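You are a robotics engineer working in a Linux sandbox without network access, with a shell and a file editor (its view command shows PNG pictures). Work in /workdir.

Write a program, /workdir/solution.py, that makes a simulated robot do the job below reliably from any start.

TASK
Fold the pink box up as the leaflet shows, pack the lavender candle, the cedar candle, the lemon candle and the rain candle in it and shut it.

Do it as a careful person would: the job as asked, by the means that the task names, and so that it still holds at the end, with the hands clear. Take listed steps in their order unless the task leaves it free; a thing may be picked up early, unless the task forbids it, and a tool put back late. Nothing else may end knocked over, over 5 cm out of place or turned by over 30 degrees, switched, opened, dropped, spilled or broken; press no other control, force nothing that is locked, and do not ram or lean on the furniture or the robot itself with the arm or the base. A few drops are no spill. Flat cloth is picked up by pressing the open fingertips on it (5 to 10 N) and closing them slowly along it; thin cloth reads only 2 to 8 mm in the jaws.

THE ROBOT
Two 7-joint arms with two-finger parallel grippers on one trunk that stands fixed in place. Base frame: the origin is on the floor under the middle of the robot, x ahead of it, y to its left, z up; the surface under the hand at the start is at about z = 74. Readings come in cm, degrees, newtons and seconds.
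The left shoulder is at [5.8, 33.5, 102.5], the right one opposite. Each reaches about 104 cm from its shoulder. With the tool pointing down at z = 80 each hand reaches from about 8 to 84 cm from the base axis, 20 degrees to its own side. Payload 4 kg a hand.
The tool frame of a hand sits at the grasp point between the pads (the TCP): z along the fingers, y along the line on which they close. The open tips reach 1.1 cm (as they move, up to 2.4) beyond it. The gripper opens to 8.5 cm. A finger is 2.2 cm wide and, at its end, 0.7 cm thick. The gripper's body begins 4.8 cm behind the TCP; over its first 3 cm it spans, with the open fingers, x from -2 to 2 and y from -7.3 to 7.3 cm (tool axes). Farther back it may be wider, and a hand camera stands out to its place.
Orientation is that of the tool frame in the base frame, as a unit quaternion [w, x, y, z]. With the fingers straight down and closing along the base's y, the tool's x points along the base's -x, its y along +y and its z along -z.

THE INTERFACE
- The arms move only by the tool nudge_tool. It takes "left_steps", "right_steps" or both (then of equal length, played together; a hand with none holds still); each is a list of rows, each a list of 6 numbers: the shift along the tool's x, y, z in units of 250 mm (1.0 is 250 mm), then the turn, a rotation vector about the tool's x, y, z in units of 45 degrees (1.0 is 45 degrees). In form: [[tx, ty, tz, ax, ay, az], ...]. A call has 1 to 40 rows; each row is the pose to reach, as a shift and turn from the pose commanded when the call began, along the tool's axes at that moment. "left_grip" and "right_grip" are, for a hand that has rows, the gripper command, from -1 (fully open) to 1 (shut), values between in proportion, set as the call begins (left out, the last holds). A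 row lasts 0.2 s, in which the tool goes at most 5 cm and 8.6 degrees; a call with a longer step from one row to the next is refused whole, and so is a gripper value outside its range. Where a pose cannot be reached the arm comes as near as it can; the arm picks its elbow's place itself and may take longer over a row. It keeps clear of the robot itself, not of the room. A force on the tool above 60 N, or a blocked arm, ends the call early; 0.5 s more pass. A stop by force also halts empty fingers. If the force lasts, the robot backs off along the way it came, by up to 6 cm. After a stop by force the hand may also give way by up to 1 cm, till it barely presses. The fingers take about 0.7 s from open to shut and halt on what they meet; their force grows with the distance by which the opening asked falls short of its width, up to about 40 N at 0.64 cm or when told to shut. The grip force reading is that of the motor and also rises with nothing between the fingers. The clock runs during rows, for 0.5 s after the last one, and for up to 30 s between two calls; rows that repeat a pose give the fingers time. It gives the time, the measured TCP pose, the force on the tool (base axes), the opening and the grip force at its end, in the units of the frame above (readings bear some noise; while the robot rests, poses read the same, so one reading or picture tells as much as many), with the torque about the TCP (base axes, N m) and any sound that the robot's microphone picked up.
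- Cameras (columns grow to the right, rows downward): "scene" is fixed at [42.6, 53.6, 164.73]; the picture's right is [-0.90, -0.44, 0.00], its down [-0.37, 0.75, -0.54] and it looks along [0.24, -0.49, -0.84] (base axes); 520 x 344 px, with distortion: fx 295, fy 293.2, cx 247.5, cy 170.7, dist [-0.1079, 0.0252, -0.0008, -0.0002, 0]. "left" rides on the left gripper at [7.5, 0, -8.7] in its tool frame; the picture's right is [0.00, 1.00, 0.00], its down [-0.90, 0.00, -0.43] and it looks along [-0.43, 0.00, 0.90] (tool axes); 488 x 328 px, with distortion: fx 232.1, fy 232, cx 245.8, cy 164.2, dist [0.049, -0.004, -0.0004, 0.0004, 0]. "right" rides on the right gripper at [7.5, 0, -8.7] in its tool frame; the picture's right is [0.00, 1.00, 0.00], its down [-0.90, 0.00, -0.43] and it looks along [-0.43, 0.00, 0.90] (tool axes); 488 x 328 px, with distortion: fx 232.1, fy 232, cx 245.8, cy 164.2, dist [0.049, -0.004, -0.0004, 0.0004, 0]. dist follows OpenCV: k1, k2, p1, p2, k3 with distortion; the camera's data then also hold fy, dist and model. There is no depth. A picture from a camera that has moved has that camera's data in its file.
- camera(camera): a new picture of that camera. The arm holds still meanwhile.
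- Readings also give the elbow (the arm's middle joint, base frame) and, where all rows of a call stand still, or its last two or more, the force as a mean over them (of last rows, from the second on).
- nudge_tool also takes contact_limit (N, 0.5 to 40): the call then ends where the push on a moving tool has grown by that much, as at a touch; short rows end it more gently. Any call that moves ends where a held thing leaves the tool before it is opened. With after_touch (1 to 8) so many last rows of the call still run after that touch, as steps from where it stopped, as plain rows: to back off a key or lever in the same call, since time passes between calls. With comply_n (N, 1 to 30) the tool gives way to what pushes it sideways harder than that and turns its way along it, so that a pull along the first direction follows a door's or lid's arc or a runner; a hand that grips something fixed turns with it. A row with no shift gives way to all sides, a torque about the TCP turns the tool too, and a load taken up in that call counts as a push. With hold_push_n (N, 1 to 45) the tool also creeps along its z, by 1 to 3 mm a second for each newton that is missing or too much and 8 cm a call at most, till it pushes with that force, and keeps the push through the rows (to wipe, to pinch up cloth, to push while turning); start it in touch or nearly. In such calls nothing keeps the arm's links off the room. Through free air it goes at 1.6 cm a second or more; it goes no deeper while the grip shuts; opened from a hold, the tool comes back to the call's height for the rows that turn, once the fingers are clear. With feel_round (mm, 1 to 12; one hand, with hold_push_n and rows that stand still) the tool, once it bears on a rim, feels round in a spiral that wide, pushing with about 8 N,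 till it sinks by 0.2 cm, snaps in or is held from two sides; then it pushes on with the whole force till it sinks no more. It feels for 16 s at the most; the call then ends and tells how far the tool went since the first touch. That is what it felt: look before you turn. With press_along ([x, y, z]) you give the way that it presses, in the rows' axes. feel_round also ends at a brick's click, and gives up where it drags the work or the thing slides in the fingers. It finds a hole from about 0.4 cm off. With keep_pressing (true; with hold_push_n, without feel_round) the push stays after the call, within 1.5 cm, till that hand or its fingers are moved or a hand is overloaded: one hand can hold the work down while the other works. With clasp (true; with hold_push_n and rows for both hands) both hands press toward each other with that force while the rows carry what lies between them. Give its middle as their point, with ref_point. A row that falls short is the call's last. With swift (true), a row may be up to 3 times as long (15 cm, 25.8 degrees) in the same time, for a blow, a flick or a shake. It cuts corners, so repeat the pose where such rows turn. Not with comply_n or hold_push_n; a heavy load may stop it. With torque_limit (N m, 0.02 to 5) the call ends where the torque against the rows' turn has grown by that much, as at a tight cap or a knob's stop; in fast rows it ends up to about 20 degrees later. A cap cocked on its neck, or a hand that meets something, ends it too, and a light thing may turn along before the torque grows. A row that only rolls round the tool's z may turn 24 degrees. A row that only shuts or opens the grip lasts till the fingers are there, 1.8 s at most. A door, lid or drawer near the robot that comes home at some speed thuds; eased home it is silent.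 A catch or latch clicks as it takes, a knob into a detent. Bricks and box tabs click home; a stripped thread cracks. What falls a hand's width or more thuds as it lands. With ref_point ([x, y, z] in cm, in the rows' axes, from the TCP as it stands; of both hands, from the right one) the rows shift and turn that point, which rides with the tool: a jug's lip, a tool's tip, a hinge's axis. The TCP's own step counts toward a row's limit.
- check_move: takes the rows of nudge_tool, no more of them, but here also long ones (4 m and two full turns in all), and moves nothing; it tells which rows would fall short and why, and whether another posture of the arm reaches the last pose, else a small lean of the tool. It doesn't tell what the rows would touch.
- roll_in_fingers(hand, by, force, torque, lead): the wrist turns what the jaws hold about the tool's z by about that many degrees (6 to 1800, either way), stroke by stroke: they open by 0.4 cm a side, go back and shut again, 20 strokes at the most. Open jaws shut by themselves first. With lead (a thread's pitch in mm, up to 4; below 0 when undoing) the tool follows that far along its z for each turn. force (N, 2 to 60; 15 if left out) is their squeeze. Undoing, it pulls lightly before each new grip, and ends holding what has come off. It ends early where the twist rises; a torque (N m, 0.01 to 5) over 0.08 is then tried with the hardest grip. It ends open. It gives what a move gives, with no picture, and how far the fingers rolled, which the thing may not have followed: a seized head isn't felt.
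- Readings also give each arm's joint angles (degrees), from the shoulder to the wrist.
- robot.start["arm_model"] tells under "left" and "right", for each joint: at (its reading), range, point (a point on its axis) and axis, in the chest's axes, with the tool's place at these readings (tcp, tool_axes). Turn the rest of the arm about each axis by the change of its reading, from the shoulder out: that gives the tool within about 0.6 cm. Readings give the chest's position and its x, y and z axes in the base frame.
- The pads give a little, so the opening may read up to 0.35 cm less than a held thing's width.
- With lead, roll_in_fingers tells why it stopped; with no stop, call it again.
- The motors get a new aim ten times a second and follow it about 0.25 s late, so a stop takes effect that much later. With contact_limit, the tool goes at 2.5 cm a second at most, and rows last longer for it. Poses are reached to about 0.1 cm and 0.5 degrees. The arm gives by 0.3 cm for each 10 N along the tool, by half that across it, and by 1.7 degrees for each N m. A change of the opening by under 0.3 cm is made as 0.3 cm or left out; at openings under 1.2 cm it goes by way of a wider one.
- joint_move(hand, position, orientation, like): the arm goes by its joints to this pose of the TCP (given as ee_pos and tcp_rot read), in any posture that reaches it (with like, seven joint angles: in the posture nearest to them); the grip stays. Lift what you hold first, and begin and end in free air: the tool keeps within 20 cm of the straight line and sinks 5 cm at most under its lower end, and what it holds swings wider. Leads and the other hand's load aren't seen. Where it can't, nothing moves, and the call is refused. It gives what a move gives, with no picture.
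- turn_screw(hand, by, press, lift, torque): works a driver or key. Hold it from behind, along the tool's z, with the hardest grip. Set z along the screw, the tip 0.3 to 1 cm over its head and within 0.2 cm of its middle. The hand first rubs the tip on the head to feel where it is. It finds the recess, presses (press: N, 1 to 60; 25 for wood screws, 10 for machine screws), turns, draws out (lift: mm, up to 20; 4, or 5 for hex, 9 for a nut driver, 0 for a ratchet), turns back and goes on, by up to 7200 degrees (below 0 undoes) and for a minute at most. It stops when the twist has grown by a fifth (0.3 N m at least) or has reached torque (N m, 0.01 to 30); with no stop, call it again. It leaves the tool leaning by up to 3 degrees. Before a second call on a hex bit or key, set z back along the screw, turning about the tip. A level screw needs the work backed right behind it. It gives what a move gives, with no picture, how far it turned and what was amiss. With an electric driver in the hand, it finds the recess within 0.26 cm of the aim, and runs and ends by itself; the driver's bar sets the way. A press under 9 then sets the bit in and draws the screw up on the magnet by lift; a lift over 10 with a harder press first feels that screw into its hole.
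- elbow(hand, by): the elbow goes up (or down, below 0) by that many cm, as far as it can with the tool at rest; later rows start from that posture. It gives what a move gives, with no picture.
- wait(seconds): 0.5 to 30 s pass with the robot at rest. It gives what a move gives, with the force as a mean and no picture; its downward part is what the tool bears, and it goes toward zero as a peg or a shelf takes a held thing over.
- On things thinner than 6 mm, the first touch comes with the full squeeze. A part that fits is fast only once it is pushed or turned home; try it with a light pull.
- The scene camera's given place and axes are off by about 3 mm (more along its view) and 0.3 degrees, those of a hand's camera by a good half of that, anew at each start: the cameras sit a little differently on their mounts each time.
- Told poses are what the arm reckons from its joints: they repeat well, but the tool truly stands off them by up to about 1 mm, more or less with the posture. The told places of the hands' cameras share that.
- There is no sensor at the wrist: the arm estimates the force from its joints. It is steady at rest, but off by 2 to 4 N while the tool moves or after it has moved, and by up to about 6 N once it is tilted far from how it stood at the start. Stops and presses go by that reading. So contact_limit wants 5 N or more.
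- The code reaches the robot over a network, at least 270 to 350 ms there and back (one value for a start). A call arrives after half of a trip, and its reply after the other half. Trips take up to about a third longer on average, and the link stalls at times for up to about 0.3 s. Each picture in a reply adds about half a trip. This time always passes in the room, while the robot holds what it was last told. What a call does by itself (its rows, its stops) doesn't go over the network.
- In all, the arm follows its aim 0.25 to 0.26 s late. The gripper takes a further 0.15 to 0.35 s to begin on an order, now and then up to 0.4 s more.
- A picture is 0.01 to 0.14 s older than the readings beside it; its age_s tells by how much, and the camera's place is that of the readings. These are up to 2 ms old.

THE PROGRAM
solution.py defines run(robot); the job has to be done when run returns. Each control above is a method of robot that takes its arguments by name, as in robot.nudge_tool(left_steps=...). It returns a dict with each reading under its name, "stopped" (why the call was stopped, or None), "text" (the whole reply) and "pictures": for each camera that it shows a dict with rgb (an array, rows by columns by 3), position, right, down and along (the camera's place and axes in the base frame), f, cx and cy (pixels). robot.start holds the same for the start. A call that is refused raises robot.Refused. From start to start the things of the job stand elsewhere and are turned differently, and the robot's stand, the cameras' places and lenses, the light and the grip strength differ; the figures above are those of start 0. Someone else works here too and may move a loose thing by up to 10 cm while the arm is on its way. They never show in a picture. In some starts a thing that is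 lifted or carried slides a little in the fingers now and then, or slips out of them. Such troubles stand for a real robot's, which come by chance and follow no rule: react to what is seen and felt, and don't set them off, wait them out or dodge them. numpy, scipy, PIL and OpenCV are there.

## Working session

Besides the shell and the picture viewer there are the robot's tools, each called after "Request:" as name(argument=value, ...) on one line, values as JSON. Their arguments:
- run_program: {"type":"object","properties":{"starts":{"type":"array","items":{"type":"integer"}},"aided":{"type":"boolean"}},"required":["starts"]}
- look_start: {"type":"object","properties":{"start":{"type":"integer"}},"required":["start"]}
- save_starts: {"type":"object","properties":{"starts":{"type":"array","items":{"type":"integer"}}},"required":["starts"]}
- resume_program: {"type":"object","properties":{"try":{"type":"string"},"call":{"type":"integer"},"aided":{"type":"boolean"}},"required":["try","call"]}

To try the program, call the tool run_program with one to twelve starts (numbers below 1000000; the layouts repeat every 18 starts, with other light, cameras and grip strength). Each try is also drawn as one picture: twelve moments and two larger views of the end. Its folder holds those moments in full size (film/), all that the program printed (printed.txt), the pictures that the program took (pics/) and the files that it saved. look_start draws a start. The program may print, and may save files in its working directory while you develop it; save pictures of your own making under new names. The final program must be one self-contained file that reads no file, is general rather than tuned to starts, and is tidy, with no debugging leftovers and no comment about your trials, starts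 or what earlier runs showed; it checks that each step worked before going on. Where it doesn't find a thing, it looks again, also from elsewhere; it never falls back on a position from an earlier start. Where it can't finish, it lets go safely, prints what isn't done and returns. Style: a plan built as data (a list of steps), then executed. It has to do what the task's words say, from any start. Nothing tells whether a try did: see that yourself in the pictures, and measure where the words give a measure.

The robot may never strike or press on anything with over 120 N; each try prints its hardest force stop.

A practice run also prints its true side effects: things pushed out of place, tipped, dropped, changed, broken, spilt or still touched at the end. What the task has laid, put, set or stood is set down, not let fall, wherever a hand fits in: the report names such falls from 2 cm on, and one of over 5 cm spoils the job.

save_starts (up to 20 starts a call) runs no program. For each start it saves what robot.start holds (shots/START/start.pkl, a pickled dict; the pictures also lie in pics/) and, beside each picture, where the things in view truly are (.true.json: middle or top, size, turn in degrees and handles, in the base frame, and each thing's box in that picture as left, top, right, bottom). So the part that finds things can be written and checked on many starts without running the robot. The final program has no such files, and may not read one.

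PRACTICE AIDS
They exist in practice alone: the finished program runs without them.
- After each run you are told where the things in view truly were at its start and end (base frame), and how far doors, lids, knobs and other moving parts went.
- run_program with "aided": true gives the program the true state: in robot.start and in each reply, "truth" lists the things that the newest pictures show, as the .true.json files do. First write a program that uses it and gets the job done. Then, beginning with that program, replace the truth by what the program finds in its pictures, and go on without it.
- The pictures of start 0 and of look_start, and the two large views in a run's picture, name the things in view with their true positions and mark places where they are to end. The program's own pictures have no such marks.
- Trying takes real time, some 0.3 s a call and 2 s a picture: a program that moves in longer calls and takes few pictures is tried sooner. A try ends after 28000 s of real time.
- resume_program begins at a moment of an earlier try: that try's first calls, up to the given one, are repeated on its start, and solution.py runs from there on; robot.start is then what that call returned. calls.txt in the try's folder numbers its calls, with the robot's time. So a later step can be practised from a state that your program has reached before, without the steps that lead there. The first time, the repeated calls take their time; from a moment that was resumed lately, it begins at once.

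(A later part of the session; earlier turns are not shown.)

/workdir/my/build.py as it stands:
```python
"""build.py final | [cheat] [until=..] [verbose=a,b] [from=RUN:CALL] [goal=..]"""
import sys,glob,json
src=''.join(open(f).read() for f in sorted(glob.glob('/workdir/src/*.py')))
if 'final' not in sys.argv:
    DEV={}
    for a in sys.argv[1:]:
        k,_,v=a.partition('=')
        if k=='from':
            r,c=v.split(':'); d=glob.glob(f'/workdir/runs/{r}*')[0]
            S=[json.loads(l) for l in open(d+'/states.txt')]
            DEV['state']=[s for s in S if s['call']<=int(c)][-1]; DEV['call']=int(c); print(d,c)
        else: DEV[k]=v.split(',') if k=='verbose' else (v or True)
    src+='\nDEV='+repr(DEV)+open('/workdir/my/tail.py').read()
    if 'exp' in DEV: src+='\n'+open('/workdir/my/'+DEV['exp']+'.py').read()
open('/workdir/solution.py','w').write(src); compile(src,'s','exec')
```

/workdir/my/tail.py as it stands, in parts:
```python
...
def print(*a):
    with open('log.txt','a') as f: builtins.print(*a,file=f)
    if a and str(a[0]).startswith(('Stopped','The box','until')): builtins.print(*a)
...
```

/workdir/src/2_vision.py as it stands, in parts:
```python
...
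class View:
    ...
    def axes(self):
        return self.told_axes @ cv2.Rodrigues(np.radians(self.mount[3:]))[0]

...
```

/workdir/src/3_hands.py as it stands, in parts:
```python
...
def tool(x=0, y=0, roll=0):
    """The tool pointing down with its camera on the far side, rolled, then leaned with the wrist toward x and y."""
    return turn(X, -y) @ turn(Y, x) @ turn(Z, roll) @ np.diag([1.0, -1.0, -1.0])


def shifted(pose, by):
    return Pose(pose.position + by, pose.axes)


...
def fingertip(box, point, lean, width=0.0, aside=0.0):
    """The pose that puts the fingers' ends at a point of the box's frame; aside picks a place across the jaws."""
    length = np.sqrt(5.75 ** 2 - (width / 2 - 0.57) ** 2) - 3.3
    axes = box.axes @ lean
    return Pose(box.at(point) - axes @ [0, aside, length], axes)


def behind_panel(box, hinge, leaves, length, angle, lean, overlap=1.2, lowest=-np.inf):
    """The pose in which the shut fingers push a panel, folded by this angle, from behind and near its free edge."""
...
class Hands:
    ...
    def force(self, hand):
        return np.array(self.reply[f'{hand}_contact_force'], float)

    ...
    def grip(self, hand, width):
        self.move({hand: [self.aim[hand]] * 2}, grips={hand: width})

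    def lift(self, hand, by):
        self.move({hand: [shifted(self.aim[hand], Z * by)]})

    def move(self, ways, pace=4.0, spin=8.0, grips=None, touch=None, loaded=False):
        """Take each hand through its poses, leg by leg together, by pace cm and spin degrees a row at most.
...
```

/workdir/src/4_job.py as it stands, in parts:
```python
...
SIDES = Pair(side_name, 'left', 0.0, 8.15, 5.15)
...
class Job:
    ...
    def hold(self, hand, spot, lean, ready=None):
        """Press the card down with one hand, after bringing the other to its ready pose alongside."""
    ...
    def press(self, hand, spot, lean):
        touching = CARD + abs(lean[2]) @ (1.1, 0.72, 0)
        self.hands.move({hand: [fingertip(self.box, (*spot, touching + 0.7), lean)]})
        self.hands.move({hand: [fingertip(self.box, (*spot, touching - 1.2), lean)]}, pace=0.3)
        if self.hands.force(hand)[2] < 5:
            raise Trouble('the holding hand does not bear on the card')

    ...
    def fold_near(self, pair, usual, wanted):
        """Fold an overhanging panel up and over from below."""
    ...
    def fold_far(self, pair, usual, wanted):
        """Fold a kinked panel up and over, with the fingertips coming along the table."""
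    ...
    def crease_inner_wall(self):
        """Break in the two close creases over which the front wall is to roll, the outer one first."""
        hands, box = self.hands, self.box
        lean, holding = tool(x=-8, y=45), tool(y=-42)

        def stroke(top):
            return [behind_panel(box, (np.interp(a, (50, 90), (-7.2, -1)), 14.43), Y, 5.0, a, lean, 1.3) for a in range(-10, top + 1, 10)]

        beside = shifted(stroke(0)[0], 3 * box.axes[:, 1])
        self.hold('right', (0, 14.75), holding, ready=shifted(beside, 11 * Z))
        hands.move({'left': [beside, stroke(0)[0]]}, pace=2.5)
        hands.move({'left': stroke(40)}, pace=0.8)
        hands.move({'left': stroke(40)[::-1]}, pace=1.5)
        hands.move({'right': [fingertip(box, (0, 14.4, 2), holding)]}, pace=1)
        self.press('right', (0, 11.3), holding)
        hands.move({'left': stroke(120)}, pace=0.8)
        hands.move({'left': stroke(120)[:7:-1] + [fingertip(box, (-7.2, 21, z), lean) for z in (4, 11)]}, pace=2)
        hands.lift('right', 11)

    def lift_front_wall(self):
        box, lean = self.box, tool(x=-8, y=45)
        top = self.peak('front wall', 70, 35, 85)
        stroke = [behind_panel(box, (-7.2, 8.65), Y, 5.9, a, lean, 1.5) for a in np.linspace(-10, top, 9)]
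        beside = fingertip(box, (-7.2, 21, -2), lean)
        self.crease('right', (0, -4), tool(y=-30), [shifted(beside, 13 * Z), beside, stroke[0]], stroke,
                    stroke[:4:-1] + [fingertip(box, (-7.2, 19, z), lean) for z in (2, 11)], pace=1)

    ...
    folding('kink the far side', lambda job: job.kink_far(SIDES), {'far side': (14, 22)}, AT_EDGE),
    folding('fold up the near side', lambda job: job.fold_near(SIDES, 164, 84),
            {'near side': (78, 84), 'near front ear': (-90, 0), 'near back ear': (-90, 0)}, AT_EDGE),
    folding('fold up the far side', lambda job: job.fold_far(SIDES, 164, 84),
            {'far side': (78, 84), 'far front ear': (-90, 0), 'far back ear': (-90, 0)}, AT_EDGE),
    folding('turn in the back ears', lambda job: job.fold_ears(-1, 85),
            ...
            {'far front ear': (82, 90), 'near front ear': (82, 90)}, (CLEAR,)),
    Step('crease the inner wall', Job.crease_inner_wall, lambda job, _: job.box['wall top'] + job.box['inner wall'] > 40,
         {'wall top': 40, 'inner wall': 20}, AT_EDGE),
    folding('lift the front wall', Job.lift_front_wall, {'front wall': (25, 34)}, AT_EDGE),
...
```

```bash
cd /workdir && sed -E 's/ R\[[^]]*\]F\[[^]]*\]w[0-9.]* E[0-9]*//; s/(NBE|FBE)=[0-9]* //g' runs/041_start2/log.txt | cut -c1-170; ls runs/041_start2/pics runs/041_start2/film
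```

```text
    167 nudge L[1.2 16.1 16.4]F[0.5 -1.2 3.6]w0.0 (57.7 -0.0 -0.7) FW=34 IW=18 FFE=87 FS=78 NFE=88 NS=80 WT=41
    168 nudge L[0.6 18.2 14.7]F[0.8 -3.0 2.8]w0.0 (57.7 -0.0 -0.7) FW=34 IW=18 FFE=87 FS=78 NFE=88 NS=80 WT=41
    169 nudge L[-0.1 20.2 13.1]F[0.8 -3.5 0.8]w0.0 (57.7 -0.0 -0.7) FW=34 IW=18 FFE=87 FS=78 NFE=88 NS=80 WT=41
    170 nudge L[-0.1 20.2 13.1]F[0.8 -3.2 0.7]w0.0 (57.7 -0.0 -0.7) FW=34 IW=18 FFE=87 FS=78 NFE=88 NS=80 WT=41
    171 nudge L[-0.2 20.2 13.1]F[0.9 -3.2 0.7]w0.0 (57.7 0.0 -0.7) FW=34 IW=18 FFE=87 FS=78 NFE=88 NS=80 WT=41
    172 nudge L[-0.2 17.3 4.8]F[1.7 -3.2 1.0]w4.5 (57.7 0.0 -0.9) FW=34 IW=18 FFE=87 FS=78 NFE=88 NS=80 WT=41
    173 nudge L[-0.3 6.5 5.7]F[-2.3 0.2 2.2]w4.7 (57.8 0.0 -0.7) FW=88 IW=67 FFE=91 FS=86 NFE=91 NS=86 WT=60
   >> 174 nudge_tool ['stopped in row 3 (left hand): the held thing left the tool']
    174 nudge L[-0.3 7.0 5.1]F[-1.4 -1.3 3.5]w4.0 (57.8 0.0 -0.7) FW=87 IW=72 FFE=89 FS=87 NFE=89 NS=87 WT=67
    175 nudge L[-0.2 7.0 5.1]F[-1.0 -1.6 5.6]w4.0 (57.8 0.1 -0.9) FW=87 IW=72 FFE=89 FS=87 NFE=89 NS=87 WT=67
    176 nudge L[-0.2 7.3 4.6]F[1.6 -0.6 3.7]w3.0 (57.8 0.1 -0.9) FW=90 IW=78 FFE=92 FS=88 NFE=92 NS=88 WT=72
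    177 nudge L[-0.3 7.8 4.1]F[-1.9 0.6 4.8]w2.1 (57.9 0.1 -0.9) FW=90 IW=86 FFE=91 FS=88 NFE=91 NS=88 WT=77
    178 nudge L[-0.2 8.1 4.2]F[0.7 -2.6 -1.5]w1.4 (57.9 0.2 -0.7) FW=89 IW=100 FFE=90 FS=88 NFE=90 NS=88 WT=72
    179 nudge L[-0.2 7.6 4.0]F[1.7 0.4 3.4]w2.6 (57.9 0.2 -0.7) FW=88 IW=86 FFE=90 FS=88 NFE=90 NS=88 WT=70
    180 nudge L[-0.3 8.3 4.0]F[-0.2 -2.0 -2.0]w0.9 (57.9 0.2 -0.9) FW=90 IW=110 FFE=90 FS=88 NFE=90 NS=88 WT=70
    181 nudge L[-0.3 8.2 4.1]F[-1.1 -4.7 2.2]w3.1 (57.9 0.2 -0.9) FW=88 IW=98 FFE=90 FS=88 NFE=90 NS=88 WT=63
    182 nudge L[-0.3 8.3 13.2]F[1.2 -3.3 1.6]w3.0 (58.0 0.2 -0.9) FW=51 IW=61 FFE=87 FS=78 NFE=88 NS=83 WT=42
    183 nudge L[-0.2 8.4 13.2]F[1.5 -3.2 2.1]w3.0 (57.8 0.1 -1.0) FW=51 IW=61 FFE=87 FS=78 NFE=88 NS=83 WT=42
runs/041_start2/film:
00_0s.png
01_20s.png
02_44s.png
03_63s.png
04_92s.png
05_112s.png
06_148s.png
07_179s.png
08_227s.png
09_269s.png
10_335s.png
11_393s.png

runs/041_start2/pics:
201_right.json
201_right.png
202_left.json
202_left.png
203_right.json
203_right.png
```

```bash
cd /workdir && cat > my/x1.py <<'E'
def experiment(job):
    self=job
    hands, box = self.hands, self.box

    def outer(y, z, lean, width=4.5):
        return fingertip(box, (0, y, z), tool(y=lean), width, -width / 2)

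    self.hold('right', (0, -4), tool(y=-30), ready=outer(20, 10, 50))
    hands.move({'left': [outer(19, 2, 50), outer(17, 1.6, 50)]}, grips={'left': 4.5})
    hands.move({'left': [outer(14.5, 1.6, 50), outer(12, 3, 50), outer(9.1, 3.9, 50), outer(9.05, 3.8, 5), outer(9.2, 3.8, -10)]},
               pace=0.7, spin=4)
    for width, z, lean in ((3.9, 3.0, -8), (3.2, 2.2, -5), (2.3, 1.6, -2), (1.2, 1.8, 0)):
        hands.move({'left': [outer(9 - 0.04 * lean, z, lean, width)] * 4}, grips={'left': width})
    for _ in range(4):
        hands.move({'left': [outer(9, 1.4, 0, 2.6)] * 4}, grips={'left': 2.6})
        hands.move({'left': [outer(9, 1.5, 0, 1.3)] * 4 + [outer(8.9, 1.7, 0, 0.9)] * 3}, grips={'left': 0.4})
        if hands.width('left') < 1.1:
            break
    print('grip force',hands.reply['left_gripper_force'])
    for z in (1.5,1.3,1.1,0.9,0.7):
        hands.move({'left': [outer(8.9, z, 0, 0.9)] * 2})
        print('grip force',hands.reply['left_gripper_force'])
        if hands.sounds.count('click')>=2 or hands.force('left')[2]>40: break
    hands.grip('left', 3)
    hands.lift('left', 9)
    hands.lift('right', 11)
E
python3 my/build.py from=040_start2:164 exp=x1; cat > my/v.sh <<'E'
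#!/bin/bash
# v.sh RUN L|R : compact verbose log of one hand
f=$(ls -d /workdir/runs/$1* | head -1)/log.txt
if [ "$2" = L ]; then sed -E 's/ R\[[^]]*\]F\[[^]]*\]w[0-9.]*//' $f; elif [ "$2" = R ]; then sed -E 's/ L\[[^]]*\]F\[[^]]*\]w[0-9.]*//' $f; else cat $f; fi | sed -E "s/(${X:-NBE|FBE})=-?[0-9]* ?//g; s/^ +//; s/ nudge//" | tail -n +${S:-1} | cut -c1-${W:-170}
E
chmod +x my/v.sh
```

```text
/workdir/runs/040_start2 164
```

Request:
resume_program(try="040_start2", call=164, aided=true)

```text
start 2: the program ran to its end; ended at 398 s after 23 calls; force stops 0; side effects: none; picture: runs/042_start2/film.png
truly, at the start (base frame, cm): pink box middle [65.8, 8.0, 74.1], turned 178.0 degrees; lavender candle middle [60.5, 39.2, 75.7], turned -101.0 degrees; pink box inside top [65.8, 7.8, 74.3], turned 178.0 degrees; cedar candle middle [71.0, 46.7, 75.7], turned 2.0 degrees; lemon candle middle [68.3, -36.7, 75.7], turned 93.0 degrees; rain candle middle [79.5, -35.6, 75.7], turned 77.0 degrees; pink box right front ear middle [55.5, 19.6, 74.1], turned to -0.0 degrees (shut 90.0, open 0.0); pink box inner wall middle [66.4, 24.9, 74.1], turned to -0.0 degrees (shut 90.0, open 0.0); pink box wall top middle [66.3, 22.1, 74.1], turned to -0.0 degrees (shut 90.0, open 0.0); pink box front wall middle [66.2, 19.2, 74.1], turned to -0.0 degrees (shut 90.0, open 0.0); pink box right lid wing middle [55.4, -13.9, 74.1], turned to 0.0 degrees (shut 90.0, open 0.0); pink box right side middle [55.1, 8.3, 74.1], turned to -0.0 degrees (shut 90.0, open 0.0); pink box right back ear middle [54.8, -2.8, 74.1], turned to 0.0 degrees (shut 90.0, open 0.0); pink box lid middle [65.1, -13.9, 74.1], turned to 0.0 degrees (shut 90.0, open 0.0); pink box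 lid flap middle [64.8, -24.2, 74.1], turned to 0.0 degrees (shut 90.0, open 0.0); pink box back wall middle [65.5, -3.2, 74.1], turned to -0.0 degrees (shut 90.0, open 0.0)
truly, at the end (base frame, cm): pink box middle [57.8, 0.1, 74.1], turned 179.0 degrees; lavender candle middle [60.5, 39.2, 75.7], turned -101.0 degrees; pink box inside top [57.8, -0.1, 74.3], turned 179.0 degrees; cedar candle middle [71.0, 46.7, 75.7], turned 2.0 degrees; rain candle middle [76.1, -42.6, 75.7], turned 77.0 degrees; pink box inner wall middle [58.0, 9.6, 79.7], turned to 64.4 degrees (shut 90.0, open 0.0); pink box wall top middle [58.0, 11.9, 78.5], turned to 43.0 degrees (shut 90.0, open 0.0); pink box front wall middle [58.0, 10.4, 76.1], turned to 51.0 degrees (shut 90.0, open 0.0); pink box right front ear middle [52.4, 8.6, 77.0], turned to 87.8 degrees (shut 90.0, open 0.0); pink box left front ear middle [63.8, 8.5, 77.2], turned to 87.0 degrees (shut 90.0, open 0.0); pink box right back ear middle [52.0, -8.2, 77.0], turned to 89.1 degrees (shut 90.0, open 0.0); pink box left back ear middle [63.5, -8.4, 77.2], turned to 89.0 degrees (shut 90.0, open 0.0); pink box back wall middle [57.5, -11.1, 74.1], turned to 0.0 degrees (shut 90.0, open 0.0); pink box right side middle [49.3, 0.3, 76.7], turned to 82.9 degrees (shut 90.0, open 0.0); pink box left side middle [66.4, -0.1, 76.7], turned to 78.2 degrees (shut 90.0, open 0.0); pink box lid middle [57.3, -21.8, 74.1], turned to -0.0 degrees (shut 90.0, open 0.0)
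truly, parts that move: pink box right front ear turns from 90 (shut) to 0 (open) degrees: -0 at the start, -0 to 93 on the way, 87.8 at the end; pink box inner wall turns from 90 (shut) to 0 (open) degrees: -0 at the start, -0 to 110 on the way, 64.4 at the end; pink box wall top turns from 90 (shut) to 0 (open) degrees: -0 at the start, -0 to 79.5 on the way, 43 at the end; pink box front wall turns from 90 (shut) to 0 (open) degrees: -0 at the start, -0 to 90 on the way, 51 at the end; pink box right lid wing turns from 90 (shut) to 0 (open) degrees: 0 at the start, 0 to 0 on the way, 0 at the end; pink box right side turns from 90 (shut) to 0 (open) degrees: -0 at the start, -0 to 88.4 on the way, 82.9 at the end; pink box right back ear turns from 90 (shut) to 0 (open) degrees: 0 at the start, 0 to 89.1 on the way, 89.1 at the end; pink box lid turns from 90 (shut) to 0 (open) degrees: 0 at the start, 0 to 0 on the way, -0 at the end
```

```bash
cd /workdir && S=9 my/v.sh 042 L
```

```text
175 L[-0.2 7.4 4.5]F[-0.8 -1.5 5.2]w3.2 E6 (57.7 0.0 -0.9) FW=88 IW=73 FFE=90 FS=88 NFE=90 NS=88 WT=76
176 L[-0.3 7.8 4.0]F[-1.2 -2.8 1.5]w2.3 E7 (57.8 0.0 -0.9) FW=88 IW=82 FFE=90 FS=88 NFE=90 NS=88 WT=80
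177 L[-0.3 8.1 4.2]F[0.3 -1.9 -0.4]w1.4 E8 (57.8 0.2 -0.7) FW=89 IW=98 FFE=90 FS=88 NFE=90 NS=88 WT=73
178 L[-0.3 7.5 3.9]F[0.8 2.2 2.5]w2.6 E8 (57.8 0.2 -0.9) FW=89 IW=85 FFE=90 FS=88 NFE=90 NS=88 WT=71
179 L[-0.4 8.3 4.0]F[-1.7 0.0 -1.1]w0.9 E8 (57.9 0.2 -1.0) FW=90 IW=110 FFE=90 FS=88 NFE=90 NS=88 WT=70
grip force 19.9
180 L[-0.4 8.3 3.9]F[-2.3 0.7 1.9]w0.9 E8 (57.9 0.2 -1.2) FW=90 IW=110 FFE=90 FS=88 NFE=90 NS=88 WT=70
grip force 19.7
181 L[-0.4 8.3 3.9]F[-3.1 0.1 3.5]w0.9 E8 (57.9 0.2 -1.2) FW=90 IW=110 FFE=90 FS=88 NFE=90 NS=88 WT=70
grip force 20.0
182 L[-0.4 8.3 3.9]F[-2.8 1.1 6.6]w0.9 E8 (57.9 0.2 -1.2) FW=90 IW=110 FFE=90 FS=88 NFE=90 NS=88 WT=70
grip force 20.2
183 L[-0.4 8.3 3.9]F[-3.9 1.7 10.0]w0.9 E8 (57.9 0.2 -1.2) FW=90 IW=110 FFE=90 FS=88 NFE=90 NS=88 WT=70
grip force 20.1
184 L[-0.4 8.3 3.9]F[-5.1 2.2 13.3]w0.9 E8 (57.9 0.2 -1.2) FW=90 IW=110 FFE=90 FS=88 NFE=90 NS=88 WT=70
grip force 19.3
185 L[-0.4 8.2 4.0]F[-2.3 -3.4 1.9]w3.1 E8 (57.9 0.1 -1.2) FW=89 IW=99 FFE=90 FS=88 NFE=90 NS=88 WT=63
186 L[-0.5 8.3 12.1]F[-2.2 0.2 1.2]w3.0 E10 (57.9 0.2 -1.2) FW=51 IW=64 FFE=87 FS=78 NFE=88 NS=83 WT=43
187 L[-0.3 8.3 12.1]F[-2.5 0.0 1.0]w3.0 E10 (57.8 0.1 -1.2) FW=51 IW=64 FFE=87 FS=78 NFE=88 NS=83 WT=43
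```

```bash
cd /workdir && for d in runs/03[3-7]*; do if grep -q '^== .*roll' $d/printed.txt && awk '/^== /{p=($0~"roll")} p' $d/printed.txt | grep -q '^    [0-9]'; then echo $d; awk '/^== /{p=($0~"roll")} p' $d/printed.txt | sed -E 's/ R\[[^]]*\]F\[[^]]*\]w[0-9.]* E[0-9]*//; s/(NBE|FBE|FFE|NFE)=[0-9]* ?//g; s/^ +//; s/ nudge//; s/\([-0-9. ]*\)//' | cut -c1-120 | sed -n 7,20p; fi; done
```

```text
runs/034_start14
216 L[0.0 20.3 13.1]F[-1.6 -0.3 2.3]w0.0  FW=35 IW=19 FS=83 NS=81 WT=41
>> 217 elbow ['left hand out of reach, approached as far as the arm can: row 1']
217 elbow L[0.0 20.3 13.1]F[-0.9 -0.8 2.0]w0.0  FW=35 IW=19 FS=83 NS=81 WT=41
218 L[-0.0 20.2 13.1]F[-2.0 -1.2 0.8]w0.0  FW=35 IW=19 FS=83 NS=81 WT=41
219 L[-0.1 20.2 13.1]F[-2.1 -1.2 0.9]w0.0  FW=35 IW=19 FS=83 NS=81 WT=41
220 L[-0.1 17.2 4.7]F[-1.6 0.2 0.4]w4.5  FW=35 IW=19 FS=83 NS=81 WT=41
>> 221 elbow ['left hand out of reach, approached as far as the arm can: row 1']
221 elbow L[-0.1 17.2 4.7]F[-3.1 0.5 0.6]w4.5  FW=35 IW=19 FS=83 NS=81 WT=41
222 L[0.0 6.4 5.7]F[-3.1 1.0 0.7]w4.5  FW=90 IW=40 FS=88 NS=88 WT=83
223 L[0.0 6.9 5.1]F[-0.1 -1.3 1.7]w4.0  FW=89 IW=41 FS=90 NS=90 WT=92
224 L[0.0 7.2 4.5]F[-0.7 -2.3 2.1]w3.3  FW=90 IW=49 FS=90 NS=90 WT=97
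225 L[-0.0 7.6 4.1]F[-2.0 -2.0 3.1]w2.4  FW=90 IW=61 FS=90 NS=90 WT=97
226 L[0.0 7.5 3.9]F[-4.2 0.8 16.3]w2.6  FW=90 IW=62 FS=90 NS=90 WT=96
227 L[0.1 7.5 3.9]F[-3.9 0.4 15.5]w2.6  FW=90 IW=62 FS=90 NS=90 WT=96
runs/034_start3
196 L[-0.1 20.1 13.1]F[-1.3 -1.0 -0.6]w0.0  FW=34 IW=20 FS=83 NS=82 WT=41
197 L[-0.2 17.1 4.7]F[-1.5 -2.7 0.2]w4.5  FW=34 IW=20 FS=83 NS=82 WT=41
198 L[-0.1 6.4 5.8]F[-0.2 1.2 4.7]w4.6  FW=91 IW=43 FS=88 NS=88 WT=80
199 L[-0.1 6.8 5.2]F[-0.9 0.1 3.6]w3.8  FW=90 IW=42 FS=90 NS=90 WT=92
>> 200_tool ['stopped in row 4 (left hand): the held thing left the tool; the commanded pose is now the measured one']
200 L[-0.2 7.1 4.4]F[0.0 0.1 0.3]w3.3  FW=90 IW=47 FS=90 NS=90 WT=97
201 L[-0.2 7.2 4.4]F[-1.5 -1.7 0.7]w3.3  FW=90 IW=48 FS=90 NS=90 WT=97
>> 202_tool ['stopped in row 3 (left hand): the held thing left the tool; the commanded pose is now the measured one']
202 L[-0.1 7.6 4.1]F[-0.7 -2.8 -0.5]w2.4  FW=90 IW=60 FS=90 NS=90 WT=98
203 L[-0.1 7.6 4.1]F[0.2 -2.1 1.7]w2.4  FW=90 IW=60 FS=90 NS=90 WT=97
204 L[-0.1 7.5 3.9]F[-2.7 0.5 16.1]w2.6  FW=90 IW=60 FS=90 NS=90 WT=97
205 L[-0.1 7.5 3.8]F[-3.3 -0.3 15.4]w2.6  FW=90 IW=60 FS=90 NS=90 WT=97
206 L[-0.1 7.6 3.7]F[-3.2 -1.3 14.9]w2.4  FW=90 IW=66 FS=90 NS=90 WT=94
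207 L[-0.1 7.9 3.7]F[-1.1 -2.6 11.2]w2.2  FW=89 IW=72 FS=90 NS=90 WT=90
runs/036_start3
196 L[-0.1 17.1 4.7]F[-2.5 -0.8 0.0]w4.5  FW=34 IW=21 FS=82 NS=81 WT=39
197 L[-0.1 6.4 5.8]F[-0.8 1.9 5.8]w4.7  FW=91 IW=48 FS=88 NS=88 WT=74
198 L[-0.1 6.8 5.2]F[-0.4 -0.5 3.8]w3.9  FW=90 IW=46 FS=89 NS=89 WT=87
199 L[-0.1 7.1 4.5]F[-0.1 -0.4 1.6]w3.3  FW=90 IW=48 FS=90 NS=90 WT=96
>> 200_tool ['stopped in row 3 (left hand): the held thing left the tool; the commanded pose is now the measured one']
200 L[-0.1 7.6 4.0]F[-0.6 -1.2 -0.2]w2.4  FW=90 IW=60 FS=90 NS=90 WT=97
201 L[-0.1 7.6 4.0]F[0.1 -3.2 1.1]w2.4  FW=90 IW=60 FS=90 NS=90 WT=97
202 L[-0.1 7.8 4.1]F[-0.9 -3.9 -3.1]w2.1  FW=89 IW=72 FS=89 NS=89 WT=90
203 L[-0.2 7.9 4.2]F[2.4 -5.5 -4.9]w1.9  FW=89 IW=80 FS=89 NS=89 WT=85
204 L[-0.1 8.0 4.3]F[2.9 -5.5 -5.9]w1.8  FW=89 IW=85 FS=89 NS=89 WT=82
205 L[-0.1 8.0 4.3]F[2.8 -5.2 -5.9]w1.8  FW=89 IW=87 FS=89 NS=89 WT=80
206 L[-0.2 8.0 4.3]F[2.8 -4.8 -6.0]w1.7  FW=89 IW=88 FS=89 NS=89 WT=79
207 L[-0.2 8.1 4.1]F[0.6 -2.7 -0.4]w1.7  FW=89 IW=90 FS=89 NS=89 WT=78
208 L[-0.2 8.1 4.2]F[0.7 -1.1 0.9]w3.0  FW=88 IW=83 FS=88 NS=88 WT=75
```

```bash
cd /workdir && python3 - <<'E'
p='src/4_job.py'; s=open(p).read()
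s=s.replace("""        self.press('right', (0, 11.3), holding)
        hands.move({'left': stroke(120)}, pace=0.8)
        hands.move({'left': stroke(120)[:7:-1]""","""        self.press('right', (0, 11), holding)
        hands.move({'left': stroke(140)}, pace=0.8)
        hands.move({'left': stroke(140)[:7:-1]""")
s=s.replace("job.box['wall top'] + job.box['inner wall'] > 40,\n         {'wall top': 40, 'inner wall': 20}","job.box['wall top'] + job.box['inner wall'] > 55,\n         {'wall top': 50, 'inner wall': 22}")
s=s.replace("job.fold_near(SIDES, 164, 84)","job.fold_near(SIDES, 166, 85)").replace("job.fold_far(SIDES, 164, 84)","job.fold_far(SIDES, 172, 85)")
s=s.replace("'near side': (78, 84)","'near side': (82, 84)").replace("'far side': (78, 84)","'far side': (82, 84)")
open(p,'w').write(s)
E
python3 my/build.py from=040_start2:130 verbose=inner,roll,tabs until=tabs
```

```text
/workdir/runs/040_start2 130
```

Request:
resume_program(try="040_start2", call=130, aided=true)

```text
start 2: the program ran to its end; ended at 405 s after 63 calls; force stops 0; side effects: none; picture: runs/043_start2/film.png
truly, at the start (base frame, cm): pink box middle [65.8, 8.0, 74.1], turned 178.0 degrees; lavender candle middle [60.5, 39.2, 75.7], turned -101.0 degrees; pink box inside top [65.8, 7.8, 74.3], turned 178.0 degrees; cedar candle middle [71.0, 46.7, 75.7], turned 2.0 degrees; lemon candle middle [68.3, -36.7, 75.7], turned 93.0 degrees; rain candle middle [79.5, -35.6, 75.7], turned 77.0 degrees; pink box right front ear middle [55.5, 19.6, 74.1], turned to -0.0 degrees (shut 90.0, open 0.0); pink box inner wall middle [66.4, 24.9, 74.1], turned to -0.0 degrees (shut 90.0, open 0.0); pink box wall top middle [66.3, 22.1, 74.1], turned to -0.0 degrees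 (shut 90.0, open 0.0); pink box front wall middle [66.2, 19.2, 74.1], turned to -0.0 degrees (shut 90.0, open 0.0); pink box right lid wing middle [55.4, -13.9, 74.1], turned to 0.0 degrees (shut 90.0, open 0.0); pink box right side middle [55.1, 8.3, 74.1], turned to -0.0 degrees (shut 90.0, open 0.0); pink box right back ear middle [54.8, -2.8, 74.1], turned to 0.0 degrees (shut 90.0, open 0.0); pink box lid middle [65.1, -13.9, 74.1], turned to 0.0 degrees (shut 90.0, open 0.0); pink box lid flap middle [64.8, -24.2, 74.1], turned to 0.0 degrees (shut 90.0, open 0.0); pink box back wall middle [65.5, -3.2, 74.1], turned to -0.0 degrees (shut 90.0, open 0.0)
truly, at the end (base frame, cm): pink box middle [57.7, 0.1, 74.2], turned 179.0 degrees; lavender candle middle [60.5, 39.2, 75.7], turned -101.0 degrees; pink box inside top [57.7, -0.1, 74.3], turned 179.0 degrees; cedar candle middle [71.0, 46.7, 75.7], turned 2.0 degrees; lemon candle middle [64.1, -44.1, 75.7], turned 93.0 degrees; rain candle middle [76.1, -42.6, 75.7], turned 77.0 degrees; pink box wall top middle [57.8, 8.4, 79.3], turned to 85.1 degrees (shut 90.0, open 0.0); pink box left front ear middle [63.0, 8.4, 76.8], turned to 89.6 degrees (shut 90.0, open 0.0); pink box inner wall middle [57.8, 8.1, 76.8], turned to 94.0 degrees (shut 90.0, open 0.0); pink box front wall middle [57.8, 8.8, 76.7], turned to 89.5 degrees (shut 90.0, open 0.0); pink box right front ear middle [52.5, 8.5, 76.8], turned to 89.6 degrees (shut 90.0, open 0.0); pink box left side middle [65.9, 0.0, 76.7], turned to 89.0 degrees (shut 90.0, open 0.0); pink box lid middle [57.5, -21.8, 74.1], turned to 0.0 degrees (shut 90.0, open 0.0); pink box right back ear middle [52.3, -8.2, 76.8], turned to 89.1 degrees (shut 90.0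, open 0.0); pink box right lid wing middle [47.8, -22.1, 74.2], turned to 0.0 degrees (shut 90.0, open 0.0); pink box back wall middle [57.6, -11.1, 74.2], turned to -0.0 degrees (shut 90.0, open 0.0)
truly, parts that move: pink box right front ear turns from 90 (shut) to 0 (open) degrees: -0 at the start, -57.2 to 168.4 on the way, 89.6 at the end; pink box inner wall turns from 90 (shut) to 0 (open) degrees: -0 at the start, -0 to 109.2 on the way, 94 at the end; pink box wall top turns from 90 (shut) to 0 (open) degrees: -0 at the start, -0 to 102.1 on the way, 85.1 at the end; pink box front wall turns from 90 (shut) to 0 (open) degrees: -0 at the start, -0 to 90.5 on the way, 89.5 at the end; pink box right lid wing turns from 90 (shut) to 0 (open) degrees: 0 at the start, 0 to 0 on the way, 0 at the end; pink box right side turns from 90 (shut) to 0 (open) degrees: -0 at the start, -0 to 155.3 on the way, 89 at the end; pink box right back ear turns from 90 (shut) to 0 (open) degrees: 0 at the start, -57.2 to 167.1 on the way, 89.1 at the end; pink box lid turns from 90 (shut) to 0 (open) degrees: 0 at the start, -0.2 to 0 on the way, 0 at the end
until reached 193
```

```bash
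cd /workdir && X='NBE|FBE|FFE|NFE' W=130 my/v.sh 043 L | sed -E 's/\([-0-9. ]*\) //' | grep -v elbow
```

```text
== 132 crease the inner wall
133 L[-3.7 18.4 14.5]F[0.5 -0.7 2.5]w0.0 E45 FS=78 NS=80
134 L[-6.3 21.8 11.6]F[0.4 -0.1 1.8]w0.0 E53 FS=78 NS=80
136 L[-7.5 23.5 10.2]F[1.8 -2.4 1.5]w0.0 E47 FS=78 NS=80
137 L[-7.5 23.4 10.2]F[1.6 -2.6 1.5]w0.0 E47 FS=78 NS=80
138 L[-7.6 23.3 10.2]F[1.6 -2.6 1.5]w0.0 E47 FS=78 NS=80
139 L[-7.6 20.3 -0.8]F[0.7 -1.9 1.1]w0.0 E50 FS=78 NS=80
141 L[-7.6 19.3 3.2]F[1.6 1.7 -3.7]w0.0 E43 IW=35 FS=78 NS=80 WT=10
142 L[-7.7 20.2 -0.9]F[-0.1 -2.0 1.2]w0.0 E44 IW=15 FS=78 NS=80
143 L[-7.6 20.3 -0.9]F[0.0 -2.0 1.2]w0.0 E44 IW=15 FS=78 NS=80
144 L[-7.6 20.4 -0.9]F[0.0 -1.6 1.0]w0.0 E44 IW=15 FS=78 NS=80
145 L[-7.8 20.3 -0.8]F[0.0 -1.6 1.0]w0.0 E44 IW=15 FS=78 NS=80
146 L[-1.5 13.0 4.8]F[4.2 2.5 4.0]w0.0 E38 IW=38 FS=78 NS=80 WT=102
147 L[-5.7 19.4 5.0]F[1.9 -2.0 0.0]w0.0 E42 IW=19 FS=78 NS=80 WT=51
148 L[-7.8 22.6 12.6]F[1.6 0.6 0.1]w0.0 E41 IW=19 FS=78 NS=80 WT=51
149 L[-7.7 22.7 12.7]F[0.5 -0.1 1.6]w0.0 E41 IW=19 FS=78 NS=80 WT=51
150 L[3.7 8.1 23.0]F[0.1 -1.3 0.6]w0.0 E21 IW=19 FS=78 WT=51
#152 t323 look x1 r0.94 cpu0.6 E53 F6/14 in 4.3/3.6 err(-0.08 0.01 -0.2) WT=50/51 IW=22/19 
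== 152 lift the front wall
#167 t354 look x1 r0.94 cpu0.6 E51 F5/15 in 4.3/3.7 err(-0.09 -0.01 -0.1) FW=34/34 
== 167 roll the front wall over the ears
168 L[1.2 16.2 16.3]F[1.9 -1.1 2.1]w0.0 E24 FW=34 IW=19 FS=78 NS=80 WT=52
169 L[0.6 18.1 14.6]F[1.1 -2.4 2.6]w0.0 E28 FW=34 IW=19 FS=78 NS=80 WT=52
170 L[-0.0 20.1 13.0]F[1.6 -2.8 0.4]w0.0 E31 FW=34 IW=19 FS=78 NS=80 WT=52
171 L[0.0 20.1 13.0]F[1.8 -3.5 -0.9]w0.0 E31 FW=34 IW=19 FS=78 NS=80 WT=52
172 L[0.0 20.1 13.0]F[1.7 -3.4 -0.9]w0.0 E31 FW=34 IW=19 FS=78 NS=80 WT=52
173 L[0.0 17.2 4.8]F[1.7 -1.4 0.5]w4.5 E30 FW=34 IW=19 FS=78 NS=80 WT=52
174 L[-0.0 6.5 5.7]F[-1.7 0.5 6.7]w4.4 E3 FW=90 IW=54 FS=88 NS=88 WT=73
175 L[-0.1 7.0 5.1]F[0.0 -2.1 3.8]w3.8 E3 FW=88 IW=54 FS=89 NS=89 WT=85
176 L[-0.1 7.4 4.6]F[-0.9 -0.8 4.2]w2.9 E4 FW=90 IW=58 FS=90 NS=90 WT=92
>> 177_tool ['stopped in row 4 (left hand): the held thing left the tool']
177 L[-0.1 7.7 4.1]F[-0.7 -2.6 2.0]w2.2 E6 FW=90 IW=68 FS=90 NS=90 WT=92
178 L[-0.1 7.6 4.1]F[0.5 -2.6 4.4]w2.2 E5 FW=90 IW=68 FS=89 NS=89 WT=92
179 L[-0.1 8.1 4.3]F[0.3 -2.3 1.8]w1.5 E6 FW=89 IW=97 FS=88 NS=88 WT=74
180 L[-0.1 7.4 3.8]F[-1.7 2.4 3.4]w2.7 E6 FW=89 IW=82 FS=88 NS=88 WT=74
181 L[-0.2 8.3 4.0]F[-2.5 0.5 -1.1]w1.1 E6 FW=90 IW=109 FS=88 NS=88 WT=69
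182 L[-0.2 8.2 4.1]F[-1.1 -1.3 0.6]w3.0 E6 FW=90 IW=105 FS=88 NS=88 WT=74
183 L[-0.2 8.1 13.1]F[-0.9 -2.1 0.7]w3.0 E8 FW=90 IW=103 FS=88 NS=88 WT=76
184 L[-0.0 8.3 13.1]F[-0.9 -1.9 2.2]w3.0 E8 FW=90 IW=103 FS=88 NS=88 WT=76
185 L[3.8 7.8 22.9]F[-2.1 -1.5 0.3]w0.0 E13 FW=90 IW=103 FS=88 WT=76
#187 t394 look x1 r0.94 cpu1.7 E31 F7/16 in 4.3/3.9 err(-0.09 0.03 -0.2) FW=90/90 WT=75/76 IW=102/103 NS=89/88 /90
== 187 press the tabs home
188 L[-0.0 8.2 8.6]F[-0.8 0.8 1.4]w0.0 E7 FW=90 IW=103 FS=88 NS=88 WT=76
>> 189_tool ['heard: click, click']
189 L[-0.1 8.0 7.8]F[-7.1 0.3 22.5]w0.0 E7 FW=90 IW=96 FS=89 NS=89 WT=84
190 L[-0.1 8.1 12.5]F[-2.1 -0.1 0.5]w0.0 E8 FW=90 IW=94 FS=89 NS=89 WT=85
191 L[3.7 7.9 23.0]F[-1.9 -1.4 2.3]w0.0 E13 FW=90 IW=94 FS=89 WT=85
#193 t404 look x1 r0.94 cpu0.5 E13 F24/2 in 4.3/3.9 err(-0.08 0.04 -0.1) WT=90/85 IW=87/94 /90 /90 
until reached 193
```

```bash
cd /workdir && python3 - <<'E'
p='src/4_job.py'; s=open(p).read()
old=s[s.index("        def stroke(top):\n            return [behind_panel(box, (np.interp"):s.index("    def lift_front_wall")]
new='''        def stroke(first, last):
            angles = np.linspace(first, last, abs(last - first) // 10 + 1)
            return [behind_panel(box, (np.interp(a, (50, 90), (-7.2, -1)), 14.43), Y, 5.0, a, lean, 1.3) for a in angles]

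        light, full = stroke(-10, 36), stroke(-10, 140)
        beside = shifted(light[0], 3 * box.axes[:, 1])
        self.hold('right', (0, 14.75), holding, ready=shifted(beside, 11 * Z))
        hands.move({'left': [beside, light[0]]}, pace=2.5)
        hands.move({'left': light}, pace=0.8)
        hands.move({'left': light[::-1]}, pace=1.5)
        hands.move({'right': [fingertip(box, (0, 14.4, 2), holding)]}, pace=1)
        self.press('right', (0, 11), holding)
        hands.move({'left': full}, pace=0.8)
        hands.move({'left': stroke(130, 70) + [fingertip(box, (-7.2, 21, z), lean) for z in (4, 11)]}, pace=2)
        hands.lift('right', 11)

'''
s=s.replace(old,new)
open(p,'w').write(s)
E
python3 my/build.py
```

```text
(no output)
```

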